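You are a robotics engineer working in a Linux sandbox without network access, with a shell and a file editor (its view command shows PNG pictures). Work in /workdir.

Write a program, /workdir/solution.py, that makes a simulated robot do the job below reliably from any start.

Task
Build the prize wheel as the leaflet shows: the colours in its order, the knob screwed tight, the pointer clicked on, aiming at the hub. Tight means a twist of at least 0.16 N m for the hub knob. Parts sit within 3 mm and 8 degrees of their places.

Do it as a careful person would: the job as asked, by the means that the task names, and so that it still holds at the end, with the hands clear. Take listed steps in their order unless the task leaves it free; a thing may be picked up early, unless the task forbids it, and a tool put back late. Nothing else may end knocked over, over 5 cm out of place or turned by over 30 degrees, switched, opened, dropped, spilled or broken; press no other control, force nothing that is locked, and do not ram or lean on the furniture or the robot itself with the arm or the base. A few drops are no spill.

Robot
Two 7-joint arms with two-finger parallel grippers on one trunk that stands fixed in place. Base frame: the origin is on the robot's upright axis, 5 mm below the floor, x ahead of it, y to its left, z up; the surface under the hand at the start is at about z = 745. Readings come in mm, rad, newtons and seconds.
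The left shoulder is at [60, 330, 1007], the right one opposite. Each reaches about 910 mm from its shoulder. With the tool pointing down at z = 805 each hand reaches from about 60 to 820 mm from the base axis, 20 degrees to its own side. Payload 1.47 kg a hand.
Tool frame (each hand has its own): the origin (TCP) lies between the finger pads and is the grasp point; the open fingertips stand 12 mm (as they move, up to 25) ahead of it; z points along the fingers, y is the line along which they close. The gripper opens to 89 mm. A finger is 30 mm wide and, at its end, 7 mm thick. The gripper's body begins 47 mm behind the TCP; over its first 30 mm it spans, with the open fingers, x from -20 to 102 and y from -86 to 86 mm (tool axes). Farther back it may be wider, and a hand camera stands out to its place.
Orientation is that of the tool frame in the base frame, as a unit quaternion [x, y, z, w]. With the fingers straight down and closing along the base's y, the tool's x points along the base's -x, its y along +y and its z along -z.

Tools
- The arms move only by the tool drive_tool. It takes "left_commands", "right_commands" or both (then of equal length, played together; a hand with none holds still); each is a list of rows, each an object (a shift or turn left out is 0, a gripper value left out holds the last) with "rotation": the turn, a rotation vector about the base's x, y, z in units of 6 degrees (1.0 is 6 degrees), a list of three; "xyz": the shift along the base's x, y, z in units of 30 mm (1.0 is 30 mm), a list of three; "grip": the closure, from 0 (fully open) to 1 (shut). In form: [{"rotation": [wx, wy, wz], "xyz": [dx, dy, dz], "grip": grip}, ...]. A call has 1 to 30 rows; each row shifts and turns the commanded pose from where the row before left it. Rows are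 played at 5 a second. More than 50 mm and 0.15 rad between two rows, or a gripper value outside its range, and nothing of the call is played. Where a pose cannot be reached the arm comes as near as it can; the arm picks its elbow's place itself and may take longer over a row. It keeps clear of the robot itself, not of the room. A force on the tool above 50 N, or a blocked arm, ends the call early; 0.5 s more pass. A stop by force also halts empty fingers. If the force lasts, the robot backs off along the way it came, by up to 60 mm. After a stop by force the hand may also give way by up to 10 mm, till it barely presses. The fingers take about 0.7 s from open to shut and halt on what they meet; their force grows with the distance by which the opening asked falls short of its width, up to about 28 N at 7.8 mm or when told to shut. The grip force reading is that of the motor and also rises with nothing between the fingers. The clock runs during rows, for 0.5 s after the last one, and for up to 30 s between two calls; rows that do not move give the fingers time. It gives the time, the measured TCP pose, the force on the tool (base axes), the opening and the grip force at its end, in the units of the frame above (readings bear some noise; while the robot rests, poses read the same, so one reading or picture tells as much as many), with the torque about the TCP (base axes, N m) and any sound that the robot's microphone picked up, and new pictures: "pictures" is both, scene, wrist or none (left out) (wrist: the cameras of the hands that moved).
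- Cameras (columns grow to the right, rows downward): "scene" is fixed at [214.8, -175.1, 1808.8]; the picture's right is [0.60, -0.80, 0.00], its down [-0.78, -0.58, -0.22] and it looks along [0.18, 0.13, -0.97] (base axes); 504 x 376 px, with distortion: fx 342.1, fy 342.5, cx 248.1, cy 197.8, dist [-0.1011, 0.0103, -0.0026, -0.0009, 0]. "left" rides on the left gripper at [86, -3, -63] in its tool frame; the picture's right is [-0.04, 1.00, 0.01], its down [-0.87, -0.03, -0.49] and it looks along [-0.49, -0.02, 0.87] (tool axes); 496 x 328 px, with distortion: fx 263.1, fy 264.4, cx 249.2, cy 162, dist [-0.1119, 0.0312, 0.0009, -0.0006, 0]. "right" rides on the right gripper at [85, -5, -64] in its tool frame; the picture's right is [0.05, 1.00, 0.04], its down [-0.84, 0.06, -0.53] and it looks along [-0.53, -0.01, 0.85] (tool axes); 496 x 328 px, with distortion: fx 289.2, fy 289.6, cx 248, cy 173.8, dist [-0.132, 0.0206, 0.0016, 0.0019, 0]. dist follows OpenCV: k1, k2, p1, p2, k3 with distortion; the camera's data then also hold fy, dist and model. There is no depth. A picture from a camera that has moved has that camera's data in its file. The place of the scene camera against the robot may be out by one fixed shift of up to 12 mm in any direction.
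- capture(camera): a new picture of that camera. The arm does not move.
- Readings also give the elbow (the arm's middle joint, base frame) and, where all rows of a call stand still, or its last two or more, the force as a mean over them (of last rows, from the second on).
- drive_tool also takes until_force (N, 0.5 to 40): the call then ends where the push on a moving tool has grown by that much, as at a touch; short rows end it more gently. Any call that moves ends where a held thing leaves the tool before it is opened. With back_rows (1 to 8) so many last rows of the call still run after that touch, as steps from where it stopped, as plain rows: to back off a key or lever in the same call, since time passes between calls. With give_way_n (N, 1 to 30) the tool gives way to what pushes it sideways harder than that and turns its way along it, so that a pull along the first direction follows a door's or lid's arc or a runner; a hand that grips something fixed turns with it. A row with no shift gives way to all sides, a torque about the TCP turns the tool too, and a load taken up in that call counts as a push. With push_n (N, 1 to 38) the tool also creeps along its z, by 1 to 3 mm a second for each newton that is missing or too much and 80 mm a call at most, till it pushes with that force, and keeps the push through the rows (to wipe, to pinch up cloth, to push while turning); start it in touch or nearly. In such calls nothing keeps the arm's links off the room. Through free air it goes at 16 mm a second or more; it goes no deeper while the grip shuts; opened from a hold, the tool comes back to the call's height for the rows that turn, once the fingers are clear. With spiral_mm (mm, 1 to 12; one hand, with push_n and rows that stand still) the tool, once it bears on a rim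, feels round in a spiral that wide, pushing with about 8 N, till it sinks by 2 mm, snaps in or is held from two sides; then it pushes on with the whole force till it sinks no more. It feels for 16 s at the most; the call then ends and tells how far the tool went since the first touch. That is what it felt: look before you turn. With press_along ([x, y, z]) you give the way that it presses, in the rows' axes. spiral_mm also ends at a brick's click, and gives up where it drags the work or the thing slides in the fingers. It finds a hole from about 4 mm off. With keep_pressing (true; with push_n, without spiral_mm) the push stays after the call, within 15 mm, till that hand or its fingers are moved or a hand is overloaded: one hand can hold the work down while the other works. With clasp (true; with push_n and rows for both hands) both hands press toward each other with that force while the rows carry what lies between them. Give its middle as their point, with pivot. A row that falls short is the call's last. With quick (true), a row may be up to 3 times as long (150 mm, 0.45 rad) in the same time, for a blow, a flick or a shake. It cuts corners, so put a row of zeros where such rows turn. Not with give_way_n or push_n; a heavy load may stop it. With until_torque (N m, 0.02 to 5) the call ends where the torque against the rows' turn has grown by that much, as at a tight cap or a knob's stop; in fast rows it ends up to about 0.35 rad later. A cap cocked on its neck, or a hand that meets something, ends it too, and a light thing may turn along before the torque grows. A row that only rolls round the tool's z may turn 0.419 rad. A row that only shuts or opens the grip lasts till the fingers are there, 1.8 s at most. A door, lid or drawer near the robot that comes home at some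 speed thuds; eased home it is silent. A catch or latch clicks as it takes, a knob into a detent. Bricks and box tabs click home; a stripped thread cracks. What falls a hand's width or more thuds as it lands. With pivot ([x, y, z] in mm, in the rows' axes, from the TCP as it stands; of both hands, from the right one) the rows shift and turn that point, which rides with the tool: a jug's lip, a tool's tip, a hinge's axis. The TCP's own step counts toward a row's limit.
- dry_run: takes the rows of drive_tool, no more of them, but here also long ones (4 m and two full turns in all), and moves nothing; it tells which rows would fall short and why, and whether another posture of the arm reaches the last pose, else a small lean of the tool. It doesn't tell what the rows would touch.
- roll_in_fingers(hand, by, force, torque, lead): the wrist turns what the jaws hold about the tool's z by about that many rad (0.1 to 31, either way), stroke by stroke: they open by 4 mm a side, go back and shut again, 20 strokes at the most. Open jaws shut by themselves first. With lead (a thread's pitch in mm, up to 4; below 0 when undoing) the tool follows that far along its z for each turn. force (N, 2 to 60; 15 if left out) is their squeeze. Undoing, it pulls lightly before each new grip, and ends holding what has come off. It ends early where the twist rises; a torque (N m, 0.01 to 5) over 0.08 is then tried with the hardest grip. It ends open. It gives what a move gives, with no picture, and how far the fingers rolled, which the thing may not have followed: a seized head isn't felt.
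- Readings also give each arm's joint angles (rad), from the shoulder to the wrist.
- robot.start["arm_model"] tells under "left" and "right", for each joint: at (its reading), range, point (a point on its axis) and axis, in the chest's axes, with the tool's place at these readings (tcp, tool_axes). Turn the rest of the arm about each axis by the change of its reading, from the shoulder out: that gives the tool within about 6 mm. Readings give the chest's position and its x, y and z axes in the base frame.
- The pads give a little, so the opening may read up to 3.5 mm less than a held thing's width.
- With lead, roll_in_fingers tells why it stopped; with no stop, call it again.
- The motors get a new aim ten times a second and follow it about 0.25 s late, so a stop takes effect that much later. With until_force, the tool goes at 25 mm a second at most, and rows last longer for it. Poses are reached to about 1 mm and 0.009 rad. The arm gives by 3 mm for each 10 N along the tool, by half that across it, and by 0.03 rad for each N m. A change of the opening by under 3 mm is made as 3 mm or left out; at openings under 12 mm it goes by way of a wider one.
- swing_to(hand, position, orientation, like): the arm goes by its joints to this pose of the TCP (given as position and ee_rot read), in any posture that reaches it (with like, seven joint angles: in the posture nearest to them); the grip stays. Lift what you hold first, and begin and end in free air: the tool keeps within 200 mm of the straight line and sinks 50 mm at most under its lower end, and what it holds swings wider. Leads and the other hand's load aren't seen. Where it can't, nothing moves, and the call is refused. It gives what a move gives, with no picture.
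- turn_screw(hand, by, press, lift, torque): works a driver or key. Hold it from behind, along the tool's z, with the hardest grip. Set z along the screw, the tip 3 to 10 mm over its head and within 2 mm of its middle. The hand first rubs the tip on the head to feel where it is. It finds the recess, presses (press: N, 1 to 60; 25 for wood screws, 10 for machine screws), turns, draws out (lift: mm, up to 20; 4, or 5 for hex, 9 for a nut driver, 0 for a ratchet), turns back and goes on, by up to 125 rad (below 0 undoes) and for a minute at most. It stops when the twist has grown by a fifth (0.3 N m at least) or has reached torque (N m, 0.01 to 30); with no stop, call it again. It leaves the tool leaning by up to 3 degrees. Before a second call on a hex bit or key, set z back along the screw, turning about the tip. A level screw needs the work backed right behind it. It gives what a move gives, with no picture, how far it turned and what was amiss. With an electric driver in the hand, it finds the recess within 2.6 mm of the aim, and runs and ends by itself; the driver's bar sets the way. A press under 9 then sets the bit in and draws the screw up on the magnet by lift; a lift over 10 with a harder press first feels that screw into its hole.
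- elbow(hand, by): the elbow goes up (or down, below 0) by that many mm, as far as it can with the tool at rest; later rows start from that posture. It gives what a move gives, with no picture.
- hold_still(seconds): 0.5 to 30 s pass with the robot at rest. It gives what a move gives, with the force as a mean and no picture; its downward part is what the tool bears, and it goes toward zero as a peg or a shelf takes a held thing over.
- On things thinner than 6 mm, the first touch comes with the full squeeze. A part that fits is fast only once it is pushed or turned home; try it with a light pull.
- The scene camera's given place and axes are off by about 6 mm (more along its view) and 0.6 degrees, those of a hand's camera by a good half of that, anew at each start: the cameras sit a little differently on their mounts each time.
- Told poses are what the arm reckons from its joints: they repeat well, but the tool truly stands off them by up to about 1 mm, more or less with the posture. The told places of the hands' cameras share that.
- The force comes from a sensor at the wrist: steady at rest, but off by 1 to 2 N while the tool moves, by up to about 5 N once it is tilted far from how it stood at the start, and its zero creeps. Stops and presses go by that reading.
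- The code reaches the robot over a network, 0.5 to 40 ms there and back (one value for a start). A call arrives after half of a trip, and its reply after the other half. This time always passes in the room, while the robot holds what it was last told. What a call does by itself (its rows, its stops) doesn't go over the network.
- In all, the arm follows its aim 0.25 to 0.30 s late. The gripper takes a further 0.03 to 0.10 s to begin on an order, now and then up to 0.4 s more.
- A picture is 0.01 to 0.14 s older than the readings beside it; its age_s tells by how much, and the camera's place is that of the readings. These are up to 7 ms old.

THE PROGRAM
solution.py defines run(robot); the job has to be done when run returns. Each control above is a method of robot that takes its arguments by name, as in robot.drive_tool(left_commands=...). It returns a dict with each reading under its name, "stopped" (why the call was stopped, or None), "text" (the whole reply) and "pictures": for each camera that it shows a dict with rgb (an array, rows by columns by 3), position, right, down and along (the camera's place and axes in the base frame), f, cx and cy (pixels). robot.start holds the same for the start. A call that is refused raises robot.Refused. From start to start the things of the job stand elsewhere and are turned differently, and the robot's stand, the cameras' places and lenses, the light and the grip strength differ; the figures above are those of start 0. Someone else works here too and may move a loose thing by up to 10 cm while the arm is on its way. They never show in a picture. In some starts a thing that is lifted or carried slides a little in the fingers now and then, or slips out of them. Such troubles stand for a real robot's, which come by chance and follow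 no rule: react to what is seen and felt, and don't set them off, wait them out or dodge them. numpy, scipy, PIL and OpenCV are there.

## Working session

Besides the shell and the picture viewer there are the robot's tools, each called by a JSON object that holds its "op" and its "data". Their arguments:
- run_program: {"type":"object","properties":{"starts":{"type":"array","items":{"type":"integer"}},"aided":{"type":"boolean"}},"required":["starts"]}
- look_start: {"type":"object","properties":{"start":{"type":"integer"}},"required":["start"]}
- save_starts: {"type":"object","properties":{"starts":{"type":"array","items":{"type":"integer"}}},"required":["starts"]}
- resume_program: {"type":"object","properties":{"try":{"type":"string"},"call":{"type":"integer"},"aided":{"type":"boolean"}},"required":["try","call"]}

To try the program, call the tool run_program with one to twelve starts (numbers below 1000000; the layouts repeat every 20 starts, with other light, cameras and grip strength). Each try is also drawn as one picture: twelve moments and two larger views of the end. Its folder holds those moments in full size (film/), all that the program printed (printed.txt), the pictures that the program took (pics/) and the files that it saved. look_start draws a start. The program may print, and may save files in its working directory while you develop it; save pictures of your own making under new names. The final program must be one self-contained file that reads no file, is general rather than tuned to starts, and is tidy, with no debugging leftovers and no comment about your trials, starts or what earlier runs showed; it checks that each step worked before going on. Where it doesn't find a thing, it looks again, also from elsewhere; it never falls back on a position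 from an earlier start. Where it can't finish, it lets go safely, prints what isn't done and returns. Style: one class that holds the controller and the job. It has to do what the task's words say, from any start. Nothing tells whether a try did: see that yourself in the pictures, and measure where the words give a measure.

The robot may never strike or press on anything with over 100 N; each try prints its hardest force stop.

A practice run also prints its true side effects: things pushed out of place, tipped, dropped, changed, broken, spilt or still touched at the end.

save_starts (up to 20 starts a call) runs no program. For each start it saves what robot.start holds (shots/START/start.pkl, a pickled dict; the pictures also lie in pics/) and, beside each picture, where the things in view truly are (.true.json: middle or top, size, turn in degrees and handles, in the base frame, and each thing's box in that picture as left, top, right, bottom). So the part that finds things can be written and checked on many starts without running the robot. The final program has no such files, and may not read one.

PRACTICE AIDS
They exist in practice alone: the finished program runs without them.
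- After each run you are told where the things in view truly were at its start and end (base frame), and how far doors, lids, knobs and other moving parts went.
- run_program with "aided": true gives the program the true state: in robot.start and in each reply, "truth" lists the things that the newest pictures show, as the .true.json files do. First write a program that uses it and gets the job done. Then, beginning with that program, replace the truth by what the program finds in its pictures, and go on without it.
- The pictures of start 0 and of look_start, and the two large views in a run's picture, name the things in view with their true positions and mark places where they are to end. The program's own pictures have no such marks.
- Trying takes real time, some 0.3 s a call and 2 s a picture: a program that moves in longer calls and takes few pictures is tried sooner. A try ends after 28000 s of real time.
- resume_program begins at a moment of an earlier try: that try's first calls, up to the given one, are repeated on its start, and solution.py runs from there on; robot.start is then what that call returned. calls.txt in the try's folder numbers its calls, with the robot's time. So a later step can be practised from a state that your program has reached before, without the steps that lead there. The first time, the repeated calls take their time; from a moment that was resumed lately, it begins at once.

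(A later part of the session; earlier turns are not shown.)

View /workdir/tmp/m_scene0.png

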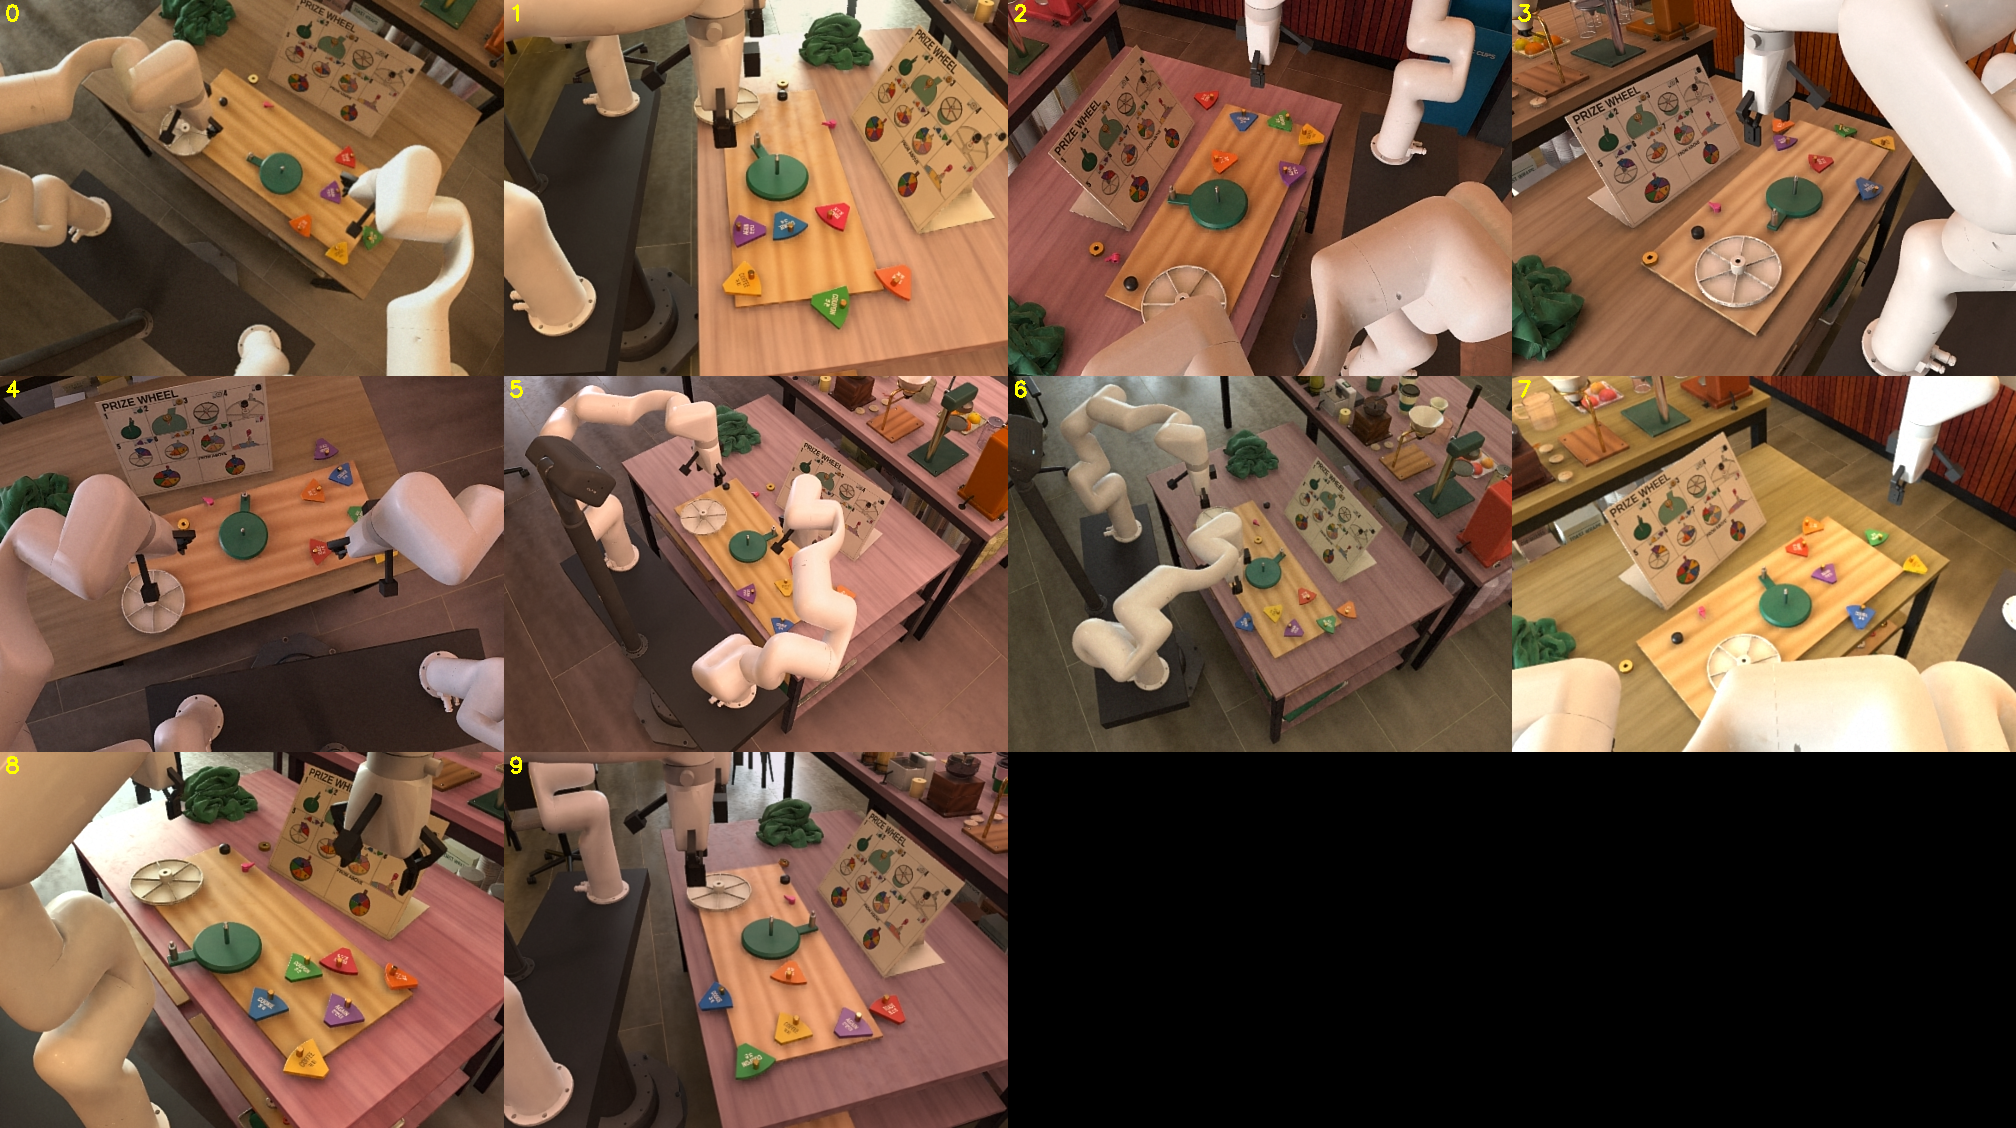

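View /workdir/tmp/m_scene1.png

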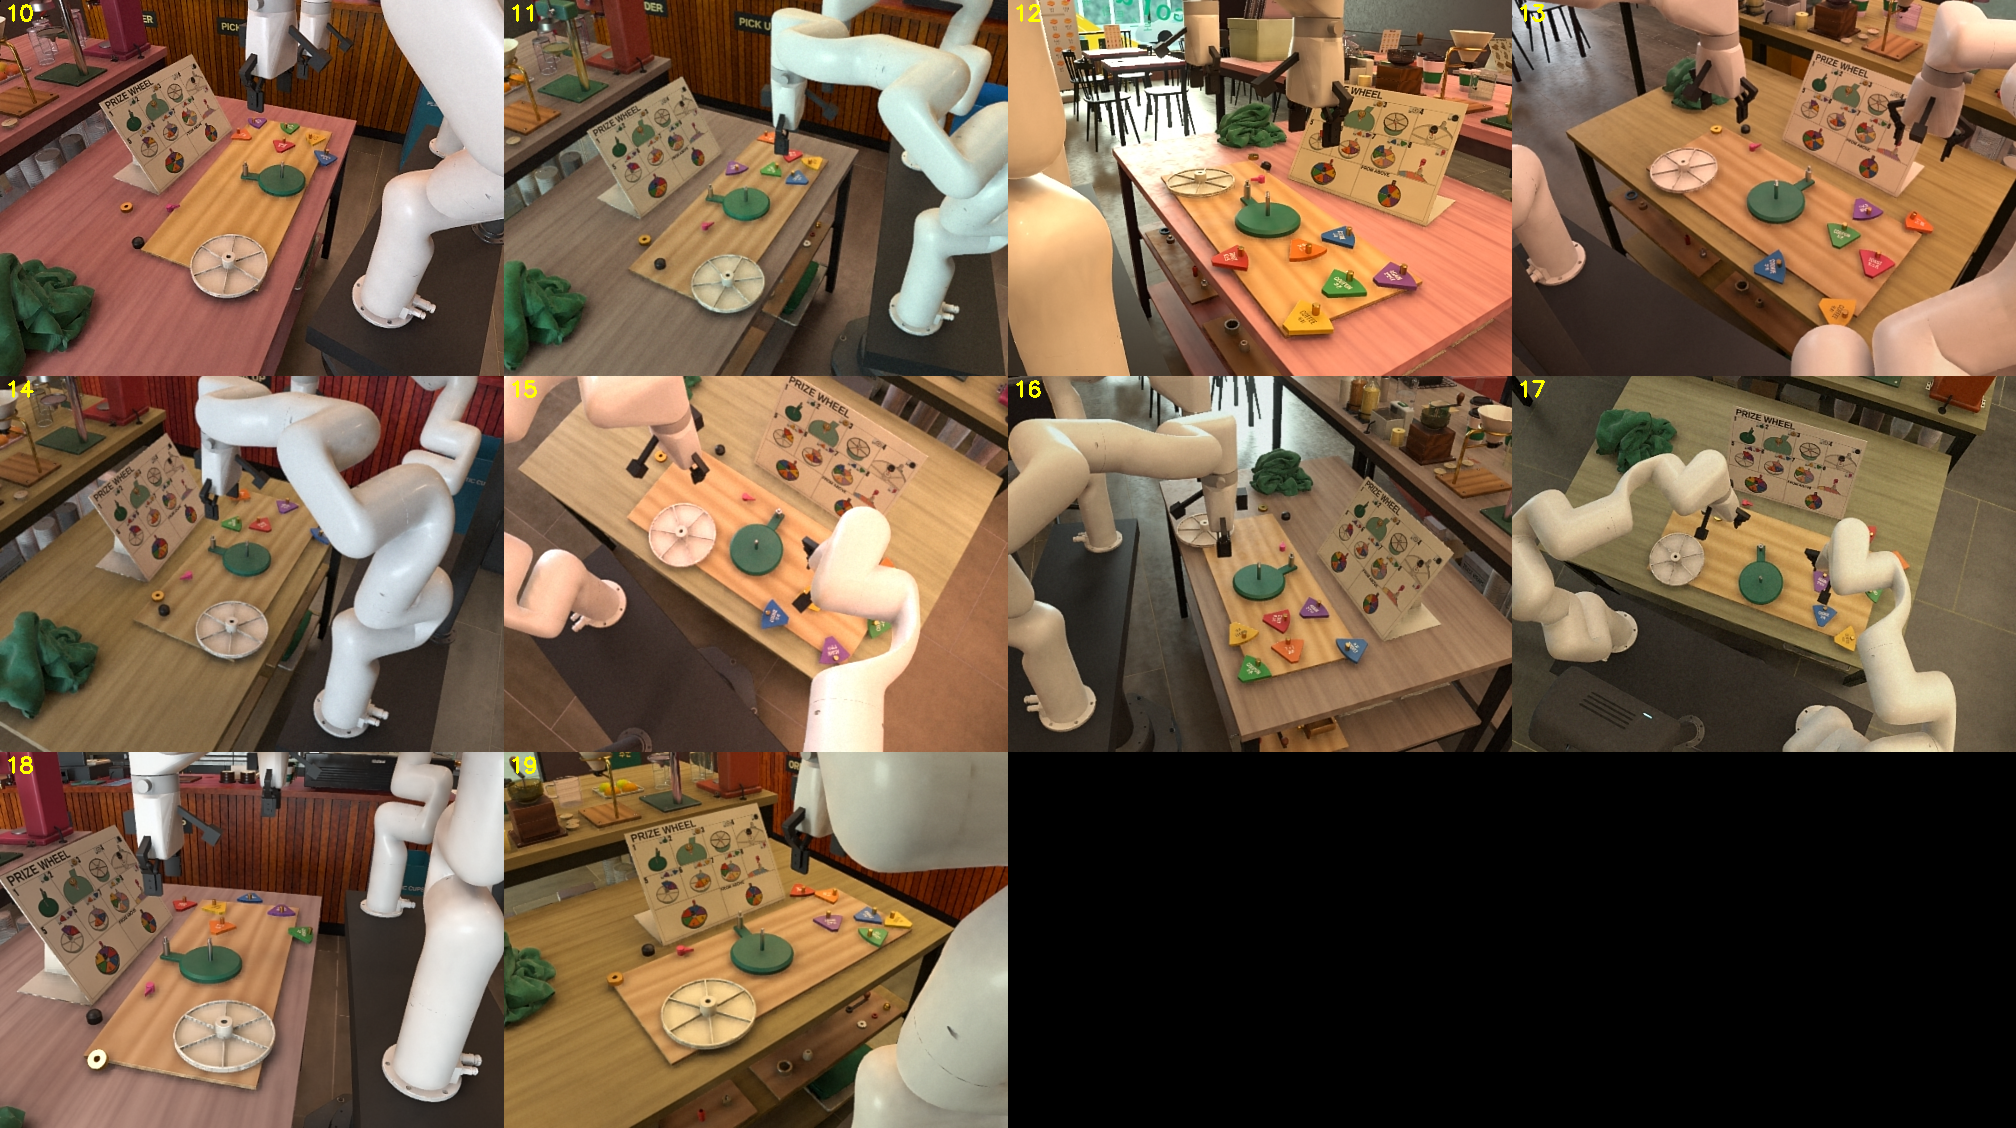

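```bash
cd /workdir; mkdir -p dev; cat > dev/base.py <<'E'
import numpy as np, cv2, pickle
from scipy.spatial.transform import Rotation as Rot
DOWN=np.array([[-1.,0,0],[0,1,0],[0,0,-1]])
def Rz(a): return Rot.from_rotvec([0,0,np.radians(a)]).as_matrix()
def Ry(a): return Rot.from_rotvec([0,np.radians(a),0]).as_matrix()
def Rx(a): return Rot.from_rotvec([np.radians(a),0,0]).as_matrix()
class B:
    def __init__(s,robot):
        s.r=robot; s.st=robot.start; s.n=0
        s.T={}
        s.upd(robot.start)
        s.cam={}
        for h in ('left','right'):
            p=robot.start.get('pictures',{}).get(h) or robot.capture(camera=h)['pictures'][h]
            P,R=s.pose(h)
            s.cam[h]=(R.T@(p['position']-P), R.T@np.array([p['right'],p['down'],p['along']]).T)
    def upd(s,r):
        if 'left_position' in r: s.st=r
        t=r.get('truth')
        if t:
            if isinstance(t,dict): t=t.get('things',t)
            for x in t: s.T[x['name']]=x
        return r
    def pose(s,h): return np.array(s.st[h+'_position'],float), Rot.from_quat(s.st[h+'_ee_rot']).as_matrix()
    def rows(s,h,P=None,R=None,grip=None,step=40,n=None):
        p,r=s.pose(h)
        d=np.zeros(3) if P is None else np.array(P,float)-p
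        w=np.zeros(3) if R is None else Rot.from_matrix(R@r.T).as_rotvec()
        n=n or int(max(1,np.ceil(np.linalg.norm(d)/step),np.ceil(np.linalg.norm(w)/0.13)))
        row={'xyz':list(d/n/30),'rotation':list(np.degrees(w)/n/6)}
        if grip is not None: row['grip']=grip
        return [dict(row) for _ in range(n)]
    def move(s,h,P=None,R=None,grip=None,step=40,n=None,still=0,**k):
        rows=s.rows(h,P,R,grip,step,n)+[{'xyz':[0,0,0]}]*still
        for i in range(0,len(rows),30):
            r=s.upd(s.r.drive_tool(**{h+'_commands':rows[i:i+30]},**k))
            if r['stopped']: print('stopped',r['stopped']); break
        return r
    def rel(s,h,d,**k): return s.move(h,s.pose(h)[0]+np.array(d,float),**k)
    def grip(s,h,w): return s.upd(s.r.drive_tool(**{h+'_commands':[{'grip':float(np.clip(1-w/89,0,1))}]}))
    def say(s,h,tag=''):
        r=s.st
        extra=[l for l in r['text'].split('\n') if not l.startswith(('left_','right_','chest','t:','truth','pictures'))]
        print(tag,'t',r['t'],r[h+'_position'],np.round(Rot.from_matrix(s.pose(h)[1]@DOWN.T).as_rotvec(degrees=True),1),'F',r[h+'_force'],'M',r[h+'_torque'],'w',r[h+'_grip_width'],r[h+'_grip_force'],extra)
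    def shot(s,h,name):
        r=s.upd(s.r.capture(camera=h)); p=r['pictures'][h]
        pickle.dump((p,dict(s.T),s.pose(h) if h!='scene' else None),open(name+'.pkl','wb'))
        cv2.imwrite(name+'.png',p['rgb'][:,:,::-1])
        return p
    def look(s,h,T,R,dist):
        c,C=s.cam[h]
        cp=np.array(T)-dist*(R@C[:,2])
        return s.move(h,cp-R@c,R)
E
cat > dev/e1.py <<'E'
def run(robot):
    b=B(robot)
    print(robot.start['truth'] if not isinstance(robot.start['truth'],list) else robot.start['truth'][:2])
    print([m for m in dir(robot) if not m.startswith('_')])
    L=np.array(b.T['wheel leaflet']['centre']) if 'wheel leaflet' in b.T else None
    b.move('right',[350,-350,1050],DOWN)
    R=Ry(-32)@DOWN
    b.look('left',L,R,300); b.say('left'); b.shot('left','leaf0')
    for i,(dy,dz) in enumerate([(100,60),(-100,60),(-100,-10),(100,-10),(100,-70),(-100,-70)]):
        b.look('left',L+[dz*0.45-25,dy,dz],R,185); b.say('left'); b.shot('left',f'leaf{i+1}')
    b.move('left',[450,250,1000],DOWN)
    for n in ['wheel pointer','hub knob','bearing ring','wheel disc','wheel stand']:
        c=np.array(b.T[n]['centre'])
        top=b.T[n]['foot_top_z'][1]
        b.move('left',[c[0],c[1],top+80],DOWN)
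        b.move('left',[c[0]-10,c[1],top+25],DOWN); b.shot('left',n.split()[1]+'0'); b.say('left')
        b.move('left',[c[0],c[1]+10,top+25],Rz(-90)@DOWN); b.shot('left',n.split()[1]+'1'); b.say('left')
        b.move('left',[c[0],c[1],top+100],DOWN)
E
cat dev/base.py dev/e1.py > solution.py
```

```text
(no output)
```

{"op": "run_program", "data": {"starts": [3], "aided": true}}

```text
start 3: the program ran to its end; ended at 54 s after 46 calls; force stops 0; side effects: none; picture: runs/003_start3/film.png
truly, at the start (base frame, mm): wheel stand middle [402.0, 121.0, 794.0], turned 4.0 degrees; bearing ring middle [563.0, 429.0, 764.0], turned -46.0 degrees; wheel disc middle [394.0, 348.0, 773.0], turned -63.0 degrees; blue prize wedge middle [265.0, -40.0, 769.0], turned 72.0 degrees; purple prize wedge middle [550.0, -99.0, 771.0], turned 73.0 degrees; yellow prize wedge middle [298.0, -275.0, 761.0], turned -7.0 degrees; orange prize wedge middle [603.0, -173.0, 765.0], turned -178.0 degrees; green prize wedge middle [419.0, -262.0, 766.0], turned -44.0 degrees; red prize wedge middle [411.0, -70.0, 771.0], turned -41.0 degrees; hub knob middle [526.0, 317.0, 769.0], turned 99.0 degrees; wheel pointer middle [547.0, 230.0, 767.0], turned 86.0 degrees; wheel parts board middle [427.0, 106.0, 753.0], turned -91.0 degrees; wheel leaflet middle [744.0, 176.0, 873.0], turned -94.0 degrees
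truly, at the end (base frame, mm): wheel stand middle [402.0, 121.0, 794.0], turned 4.0 degrees; bearing ring middle [563.0, 429.0, 764.0], turned -46.0 degrees; wheel disc middle [394.0, 348.0, 773.0], turned -63.0 degrees; blue prize wedge middle [265.0, -40.0, 769.0], turned 72.0 degrees; purple prize wedge middle [550.0, -99.0, 771.0], turned 73.0 degrees; yellow prize wedge middle [298.0, -275.0, 761.0], turned -7.0 degrees; orange prize wedge middle [603.0, -173.0, 765.0], turned -178.0 degrees; green prize wedge middle [419.0, -262.0, 766.0], turned -44.0 degrees; red prize wedge middle [411.0, -70.0, 771.0], turned -41.0 degrees; wheel pointer middle [547.0, 230.0, 767.0], turned 86.0 degrees; wheel parts board middle [427.0, 106.0, 753.0], turned -91.0 degrees; wheel leaflet middle [744.0, 176.0, 873.0], turned -94.0 degrees
] M [-0.07, 0.0, -0.03] w 88.7 0.0 ["left joints allow a turn about the tool's z of: [0.873, -6.283]"]
 t 18.8 [536.8, 230.2, 800.0] [ 0.3 -0.2  0. ] F [0.3, 0.3, 0.8] M [-0.05, 0.04, 0.0] w 88.7 0.1 ["left joints allow a turn about the tool's z of: [0.0, -6.283]"]
 t 22.0 [542.6, 236.7, 799.5] [  0.2  -0.1 -53.8] F [0.1, 0.1, 0.7] M [-0.01, 0.02, 0.0] w 88.7 0.0 ['left hand out of reach, approached as far as the arm can: row 9 (row 9: joint 7 at its end (1 is at the shoulder); short by 1.0 mm and 0.122 rad)', "left joints allow a turn about the tool's z of: [0.0, -6.109]"]
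 t 27.2 [516.6, 316.3, 803.7] [ 0.   0.  -0.1] F [0.2, 0.1, 0.5] M [-0.01, 0.04, 0.0] w 88.7 0.0 ["left joints allow a turn about the tool's z of: [0.698, -5.236]"]
 t 29.4 [521.0, 322.3, 804.1] [  0.    0.  -46.2] F [0.2, 0.2, 0.3] M [-0.03, 0.03, 0.0] w 88.7 0.0 ['left hand out of reach, approached as far as the arm can: row 8 (row 8: joint 7 at its end (1 is at the shoulder); short by 1.0 mm and 0.122 rad)', "left joints allow a turn about the tool's z of: [0.0, -6.109]"]
 t 34.0 [552.0, 428.5, 795.2] [0.1 0.1 0. ] F [0.2, 0.3, 0.4] M [-0.05, 0.02, 0.01] w 88.7 0.1 ["left joints allow a turn about the tool's z of: [0.524, -5.585]"]
 t 35.6 [555.9, 432.2, 794.6] [  0.1   0.  -30.3] F [0.2, 0.3, 0.3] M [-0.05, 0.03, 0.0] w 88.7 0.2 ['left hand out of reach, approached as far as the arm can: row 5 (row 5: joint 7 at its end (1 is at the shoulder); short by 1.0 mm and 0.07 rad)', "left joints allow a turn about the tool's z of: [0.0, -6.109]"]
 t 40.0 [384.0, 346.9, 813.5] [0.2 0.5 0.2] F [0.3, 0.2, 0.5] M [-0.02, 0.04, 0.0] w 88.7 0.2 ["left joints allow a turn about the tool's z of: [0.698, -5.934]"]
 t 42.4 [389.5, 351.8, 814.3] [  0.    0.7 -48.2] F [0.2, 0.3, 0.5] M [-0.04, 0.03, 0.0] w 88.7 0.1 ['left hand out of reach, approached as far as the arm can: row 8 (row 8: joint 2, 7 at its end (1 is at the shoulder); short by 3.0 mm and 0.122 rad)', "left joints allow a turn about the tool's z of: [0.0, -6.109]"]
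 t 47.4 [392.1, 120.8, 854.8] [-0.5 -0.1  0.1] F [0.2, 0.0, 0.3] M [0.0, 0.03, 0.0] w 88.7 0.0 ["left joints allow a turn about the tool's z of: [1.396, -5.411]"]
 t 51.5 [400.4, 131.3, 854.4] [ -0.1  -0.5 -81. ] F [-0.1, 0.1, 0.3] M [-0.01, -0.02, 0.0] w 88.7 0.0 ['left hand out of reach, approached as far as the arm can: row 13 (row 13: joint 7 at its end (1 is at the shoulder); short by 1.0 mm and 0.122 rad)', "left joints allow a turn about the tool's z of: [0.0, -6.109]"]
```

```bash
cd /workdir; ls runs/003_start3; head -c 2500 runs/003_start3/printed.txt; cat > dev/mont.py <<'E'
import sys,cv2,numpy as np,os
# usage: mont.py out cols scale [r] files
out,cols,sc=sys.argv[1],int(sys.argv[2]),float(sys.argv[3]); fs=sys.argv[4:]
rot=fs[0]=='r'
if rot: fs=fs[1:]
ims=[]
for f in fs:
    im=cv2.imread(f)
    if rot: im=im[::-1,::-1].copy()
    im=cv2.resize(im,None,fx=sc,fy=sc,interpolation=cv2.INTER_CUBIC if sc>1 else cv2.INTER_AREA)
    cv2.putText(im,os.path.basename(f)[:-4],(3,12),0,0.45,(0,255,255),1)
    ims.append(im)
H=max(i.shape[0] for i in ims);W=max(i.shape[1] for i in ims)
ims=[cv2.copyMakeBorder(i,0,H-i.shape[0],0,W-i.shape[1],0) for i in ims]
while len(ims)%cols: ims.append(ims[0]*0)
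cv2.imwrite(out,np.vstack([np.hstack(ims[i:i+cols]) for i in range(0,len(ims),cols)]))
E
cd runs/003_start3; python3 ../../dev/mont.py ../../tmp/a.png 2 2 r leaf[1-6].png
```

```text
calls.txt
disc0.pkl
disc0.png
disc1.pkl
disc1.png
film
film.png
knob0.pkl
knob0.png
knob1.pkl
knob1.png
leaf0.pkl
leaf0.png
leaf1.pkl
leaf1.png
leaf2.pkl
leaf2.png
leaf3.pkl
leaf3.png
leaf4.pkl
leaf4.png
leaf5.pkl
leaf5.png
leaf6.pkl
leaf6.png
pics
pointer0.pkl
pointer0.png
pointer1.pkl
pointer1.png
printed.txt
ring0.pkl
ring0.png
ring1.pkl
ring1.png
solution.py
stand0.pkl
stand0.png
stand1.pkl
stand1.png
[{'name': 'wheel stand', 'centre': [402.0, 121.0, 794.0], 'size': [140.0, 192.0, 72.0], 'yaw': 4.0, 'tilt': 0, 'foot_top_z': [758.0, 830.0]}, {'name': 'bearing ring', 'centre': [563.0, 429.0, 764.0], 'size': [33.0, 31.0, 12.0], 'yaw': -46.0, 'tilt': 0, 'foot_top_z': [758.0, 770.0]}]
['Refused', 'start']
 t 4.2 [589.4, 176.6, 1013.9] [ -0.1 -31.9   0. ] F [0.1, 0.2, 0.5] M [-0.02, 0.02, 0.0] w 88.7 0.0 ["left joints allow a turn about the tool's z of: [0.524, -5.585]"]
 t 5.6 [691.1, 276.7, 1017.4] [  0.1 -32.   -0.1] F [0.0, 0.0, 1.2] M [-0.02, 0.05, 0.0] w 88.7 0.0 ["left joints allow a turn about the tool's z of: [0.0, -6.283]"]
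 t 7.2 [690.9, 79.9, 1017.2] [  0.3 -32.2   0.2] F [0.3, 0.9, 0.6] M [-0.09, 0.03, -0.05] w 88.7 0.0 ["left joints allow a turn about the tool's z of: [0.524, -6.283]"]
 t 9.0 [659.3, 75.5, 946.1] [ -0.2 -31.8   0.1] F [0.1, 0.3, 0.8] M [-0.05, 0.03, -0.01] w 88.7 0.0 ["left joints allow a turn about the tool's z of: [0.698, -6.283]"]
 t 11.1 [659.0, 278.4, 947.0] [ -0.1 -32.2  -0.2] F [0.0, 0.3, 1.0] M [-0.04, 0.06, -0.01] w 88.7 0.1 ["left joints allow a turn about the tool's z of: [0.0, -6.283]"]
 t 12.1 [632.5, 277.6, 886.1] [  0.1 -31.8   0.1] F [0.1, 0.2, 0.3] M [-0.03, 0.0, 0.0] w 88.7 0.0 ["left joints allow a turn about the tool's z of: [0.873, -6.283]"]
 t 14.0 [633.0, 77.3, 887.1] [ -0.2 -32.    0. ] F [0.0, 0.6, 0.5] M [-0.07, 0.0, -0.03] w 88.7 0.0 ["left joints allow a turn about the tool's z of: [0.873, -6.283]"]
 t 18.8 [536.8, 230.2, 800.0] [ 0.3 -0.2  0. ] F [0.3, 0.3, 0.8] M [-0.05, 0.04, 0.0] w 88.7 0.1 ["left joints allow a turn about the tool's z of: [0.0, -6.283]"]
 t 22.0 [542.6, 236.7, 799.5] [  0.2  -0.1 -53.8] F [0.1, 0.1, 0.7] M [-0.01, 0.02, 0.0] w 88.7 0.0 ['left hand out of reach, approached as far as the arm can: row 9 (row 9: joint 7 at its end (1 is at the shoulder); short by 1.0 mm and 0.122 rad)', "left joints allow a turn about the tool's z of: [0.0, -6.109]"]
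 t 27.2 [516.6, 316.3, 803.7] [ 0.   0.  -0.1] F [0.2, 0.1, 0.5] M [-0.01, 0.04, 0.0] w 88.7 0.0 ["left joints allow a turn about the tool's z of: [0.698, -5.236]"]
 t 29.4 [521.0, 322.3, 804.1] [  0.    0.  -46.2] F [0.2, 0.2, 0.3] M [-0.03, 0.03, 0.0] w 88.7 0.0 ['left hand out of reach, approached as far as the arm can: row 8 (row 8: joint 7 at its end (1 is at the shoulder); short by 1.0 mm and 0.122 rad)', "left joints allow a turn about the tool's z of: [0.0, -6.109]"]
 t 34.0 [552.0, 428.5, 795.2] [0.1 0.1 0. ] F [0.2, 0.3, 0.4] M
```

View /workdir/tmp/a.png

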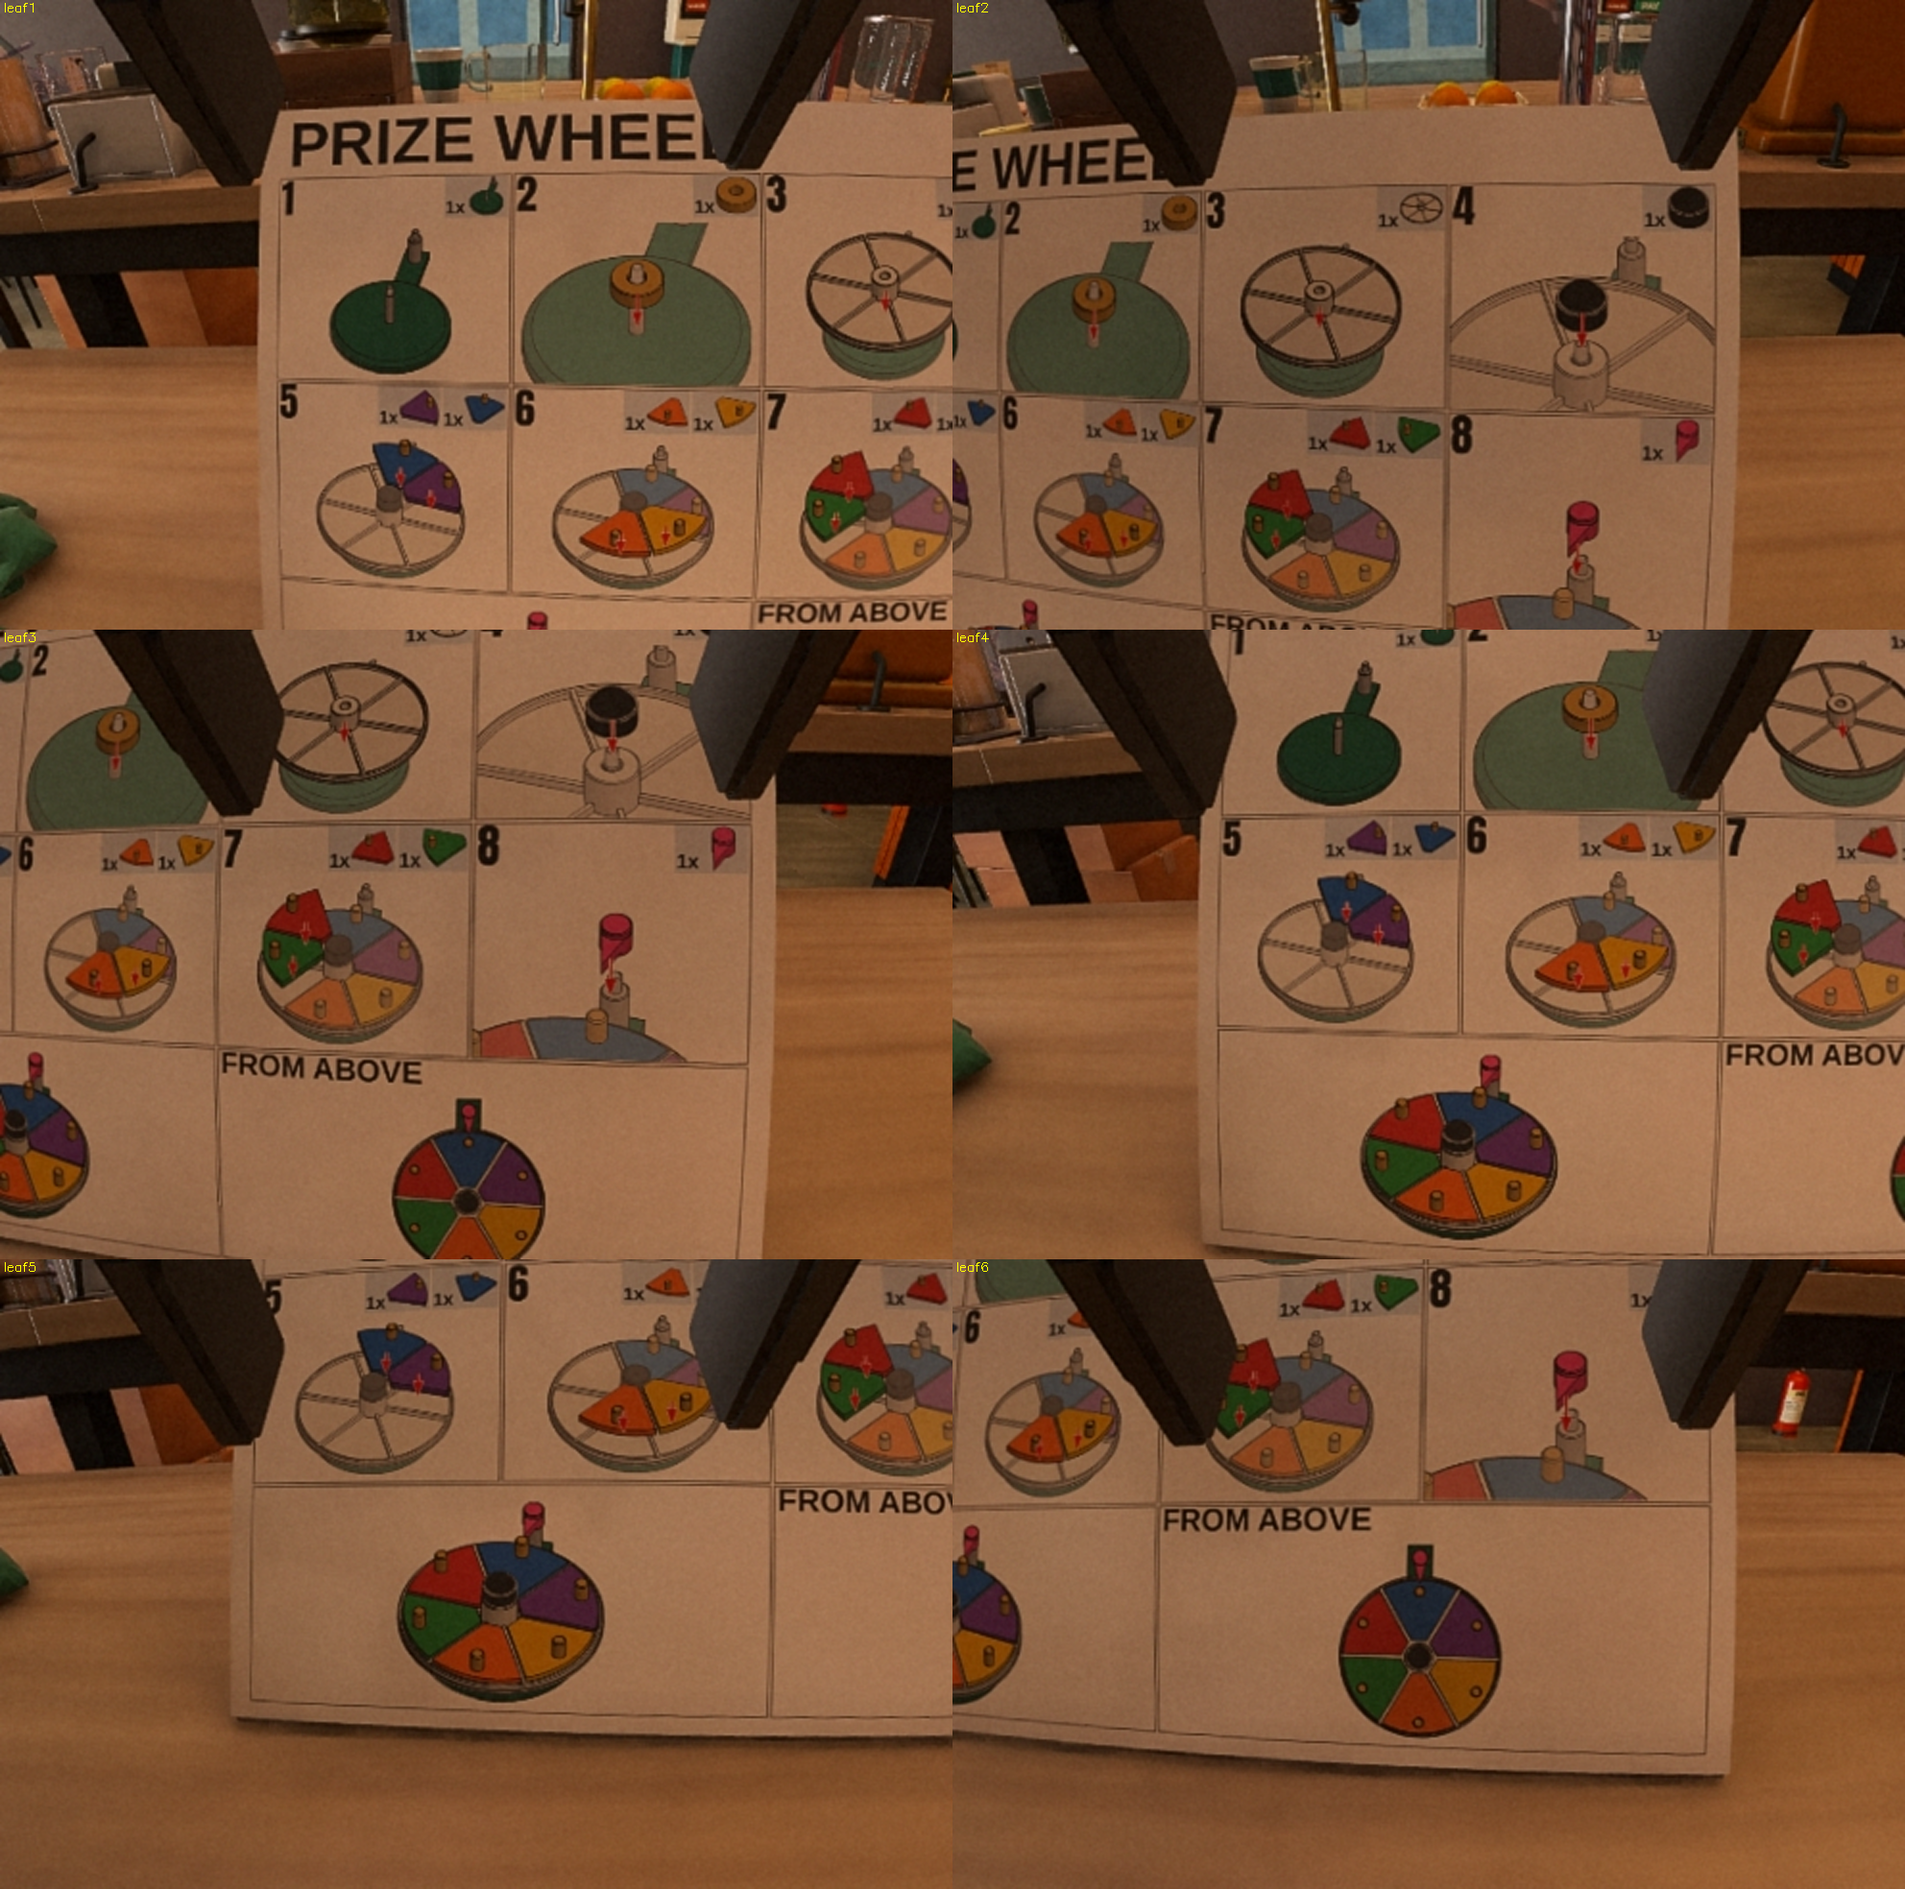

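```bash
cd /workdir/runs/003_start3; python3 ../../dev/mont.py ../../tmp/a.png 3 1.3 r pointer?.png knob?.png ring0.png disc?.png stand?.png; cat calls.txt | head -5 | cut -c1-300; ls pics | head -4
```

```text
1 1.8 s drive_tool
2 4.2 s drive_tool
3 4.2 s capture
4 5.6 s drive_tool
5 5.6 s capture
000_left.json
000_left.png
000_right.json
000_right.png
```

View /workdir/tmp/a.png

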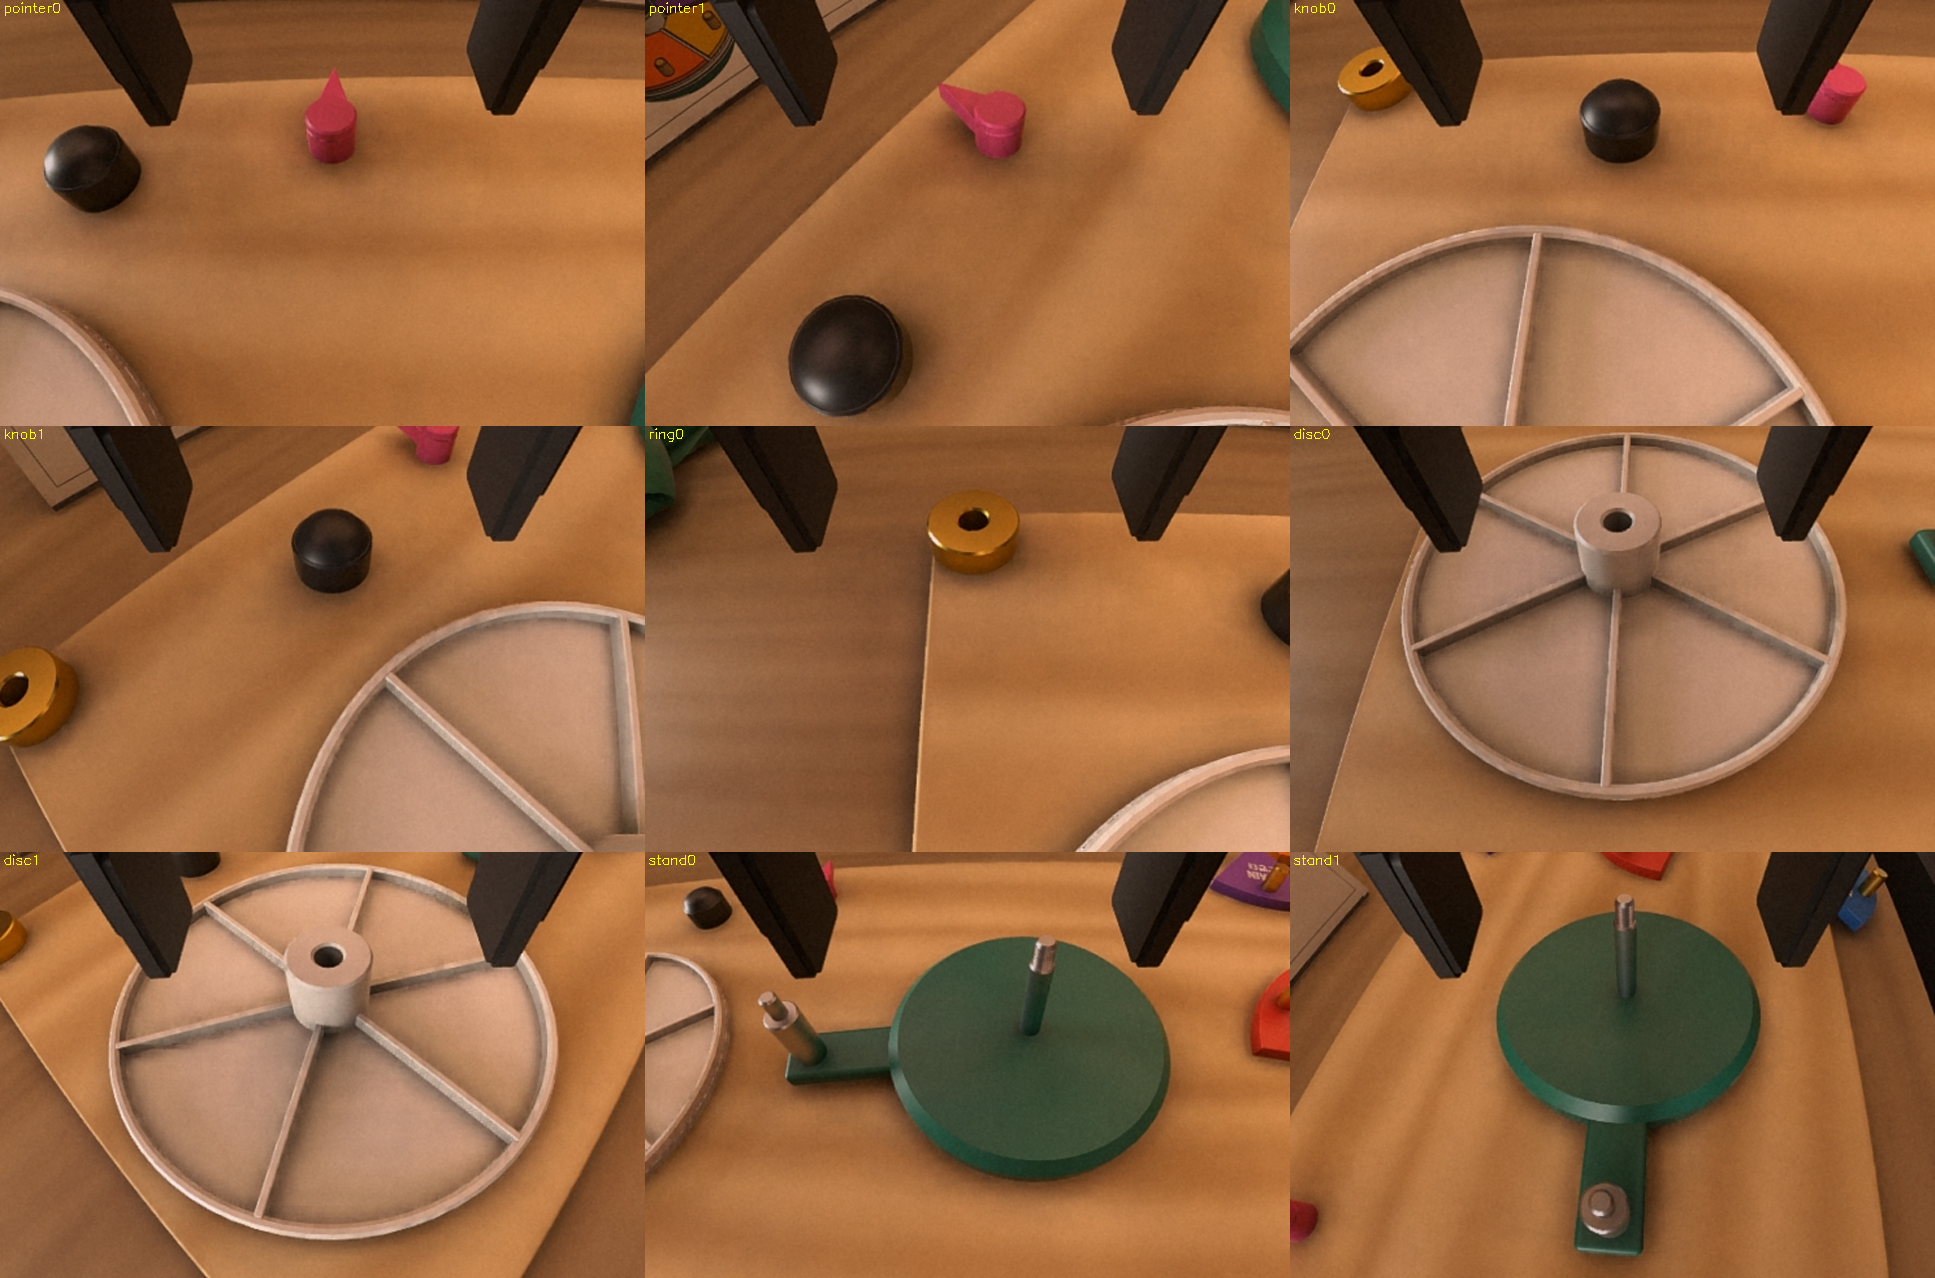

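{"op": "save_starts", "data": {"starts": [20,21,22,23,24,25,26,27,28,29,30,31,32,33,34,35,36,37,38,39]}}

```text
shots/20: start.pkl, pics/000_scene.true.json, pics/000_right.true.json, pics/000_left.true.json
shots/21: start.pkl, pics/000_scene.true.json, pics/000_right.true.json, pics/000_left.true.json
shots/22: start.pkl, pics/000_scene.true.json, pics/000_right.true.json, pics/000_left.true.json
shots/23: start.pkl, pics/000_scene.true.json, pics/000_right.true.json, pics/000_left.true.json
shots/24: start.pkl, pics/000_scene.true.json, pics/000_right.true.json, pics/000_left.true.json
shots/25: start.pkl, pics/000_scene.true.json, pics/000_right.true.json, pics/000_left.true.json
shots/26: start.pkl, pics/000_scene.true.json, pics/000_right.true.json, pics/000_left.true.json
shots/27: start.pkl, pics/000_scene.true.json, pics/000_right.true.json, pics/000_left.true.json
shots/28: start.pkl, pics/000_scene.true.json, pics/000_right.true.json, pics/000_left.true.json
shots/29: start.pkl, pics/000_scene.true.json, pics/000_right.true.json, pics/000_left.true.json
shots/30: start.pkl, pics/000_scene.true.json, pics/000_right.true.json, pics/000_left.true.json
shots/31: start.pkl, pics/000_scene.true.json, pics/000_right.true.json, pics/000_left.true.json
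shots/32: start.pkl, pics/000_scene.true.json, pics/000_right.true.json, pics/000_left.true.json
shots/33: start.pkl, pics/000_scene.true.json, pics/000_right.true.json, pics/000_left.true.json
shots/34: start.pkl, pics/000_scene.true.json, pics/000_right.true.json, pics/000_left.true.json
shots/35: start.pkl, pics/000_scene.true.json, pics/000_right.true.json, pics/000_left.true.json
shots/36: start.pkl, pics/000_scene.true.json, pics/000_right.true.json, pics/000_left.true.json
shots/37: start.pkl, pics/000_scene.true.json, pics/000_right.true.json, pics/000_left.true.json
shots/38: start.pkl, pics/000_scene.true.json, pics/000_right.true.json, pics/000_left.true.json
shots/39: start.pkl, pics/000_scene.true.json, pics/000_right.true.json, pics/000_left.true.json
```

{"op": "save_starts", "data": {"starts": [40,41,42,43,44,45,46,47,48,49,50,51,52,53,54,55,56,57,58,59]}}

```text
shots/40: start.pkl, pics/000_scene.true.json, pics/000_right.true.json, pics/000_left.true.json
shots/41: start.pkl, pics/000_scene.true.json, pics/000_right.true.json, pics/000_left.true.json
shots/42: start.pkl, pics/000_scene.true.json, pics/000_right.true.json, pics/000_left.true.json
shots/43: start.pkl, pics/000_scene.true.json, pics/000_right.true.json, pics/000_left.true.json
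shots/44: start.pkl, pics/000_scene.true.json, pics/000_right.true.json, pics/000_left.true.json
shots/45: start.pkl, pics/000_scene.true.json, pics/000_right.true.json, pics/000_left.true.json
shots/46: start.pkl, pics/000_scene.true.json, pics/000_right.true.json, pics/000_left.true.json
shots/47: start.pkl, pics/000_scene.true.json, pics/000_right.true.json, pics/000_left.true.json
shots/48: start.pkl, pics/000_scene.true.json, pics/000_right.true.json, pics/000_left.true.json
shots/49: start.pkl, pics/000_scene.true.json, pics/000_right.true.json, pics/000_left.true.json
shots/50: start.pkl, pics/000_scene.true.json, pics/000_right.true.json, pics/000_left.true.json
shots/51: start.pkl, pics/000_scene.true.json, pics/000_right.true.json, pics/000_left.true.json
shots/52: start.pkl, pics/000_scene.true.json, pics/000_right.true.json, pics/000_left.true.json
shots/53: start.pkl, pics/000_scene.true.json, pics/000_right.true.json, pics/000_left.true.json
shots/54: start.pkl, pics/000_scene.true.json, pics/000_right.true.json, pics/000_left.true.json
shots/55: start.pkl, pics/000_scene.true.json, pics/000_right.true.json, pics/000_left.true.json
shots/56: start.pkl, pics/000_scene.true.json, pics/000_right.true.json, pics/000_left.true.json
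shots/57: start.pkl, pics/000_scene.true.json, pics/000_right.true.json, pics/000_left.true.json
shots/58: start.pkl, pics/000_scene.true.json, pics/000_right.true.json, pics/000_left.true.json
shots/59: start.pkl, pics/000_scene.true.json, pics/000_right.true.json, pics/000_left.true.json
```

```bash
cd /workdir; cat > dev/tr.py <<'E'
import json,pickle
def truth(s):
    T={}
    for c in ['scene','left','right']:
        for t in json.load(open(f'/workdir/shots/{s}/pics/000_{c}.true.json'))['things']: T[t['name']]=t
    return T
E
python3 - <<'E'
import sys; sys.path.insert(0,'dev')
from tr import *
import numpy as np
for s in [2,22,42,3,23,43]:
    T=truth(s); print(s,[(n.replace('wheel ','')[:5],[int(x) for x in T[n]['centre']],int(T[n]['yaw']),T[n]['tilt']) for n in ['wheel stand','wheel disc','wheel pointer','hub knob','red prize wedge'] if n in T],T['wheel disc']['size'][0])
A={}
for s in range(60):
    for n,t in truth(s).items():
        n='wedge' if 'wedge' in n else n
        A.setdefault(n,[]).append(t['centre']+[t['tilt'],t['size'][0],t['yaw'],s])
for n,a in A.items():
    a=np.array(a); print(n,len(a),a.min(0)[:6],a.max(0)[:6],[(int(x[6]),int(x[3])) for x in a if x[3]>(16 if n=='wedge' else 0)])
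print(sorted(int(x[5]) for x in A['wheel stand']))
E
```

```text
2 [('stand', [524, -6, 797], -84, 0), ('disc', [495, 277, 774], 135, 0), ('point', [709, 205, 754], 23, 89), ('hub k', [633, 260, 769], 100, 0), ('red p', [650, -392, 762], 81, 0)] 196.0
22 [('stand', [524, -6, 797], -84, 0), ('disc', [495, 277, 774], 135, 0), ('point', [709, 205, 754], 23, 89), ('hub k', [633, 260, 769], 100, 0), ('red p', [650, -392, 762], 81, 0)] 196.0
42 [('stand', [524, -6, 797], -84, 0), ('disc', [495, 277, 774], 135, 0), ('point', [709, 205, 754], 23, 89), ('hub k', [633, 260, 769], 100, 0), ('red p', [650, -392, 762], 81, 0)] 196.0
3 [('stand', [402, 121, 794], 4, 0), ('disc', [394, 348, 773], -63, 0), ('point', [547, 230, 767], 86, 0), ('hub k', [526, 317, 769], 99, 0), ('red p', [411, -70, 771], -41, 0)] 176.0
23 [('stand', [402, 121, 794], 4, 0), ('disc', [394, 348, 773], -63, 0), ('point', [547, 230, 767], 86, 0), ('hub k', [526, 317, 769], 99, 0), ('red p', [411, -70, 771], -41, 0)] 176.0
43 [('stand', [402, 121, 794], 4, 0), ('disc', [394, 348, 773], -63, 0), ('point', [547, 230, 767], 86, 0), ('hub k', [526, 317, 769], 99, 0), ('red p', [411, -70, 771], -41, 0)] 176.0Traceback (most recent call last):
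  File "<stdin>", line 10, in <module>
KeyError: 'tilt'
```

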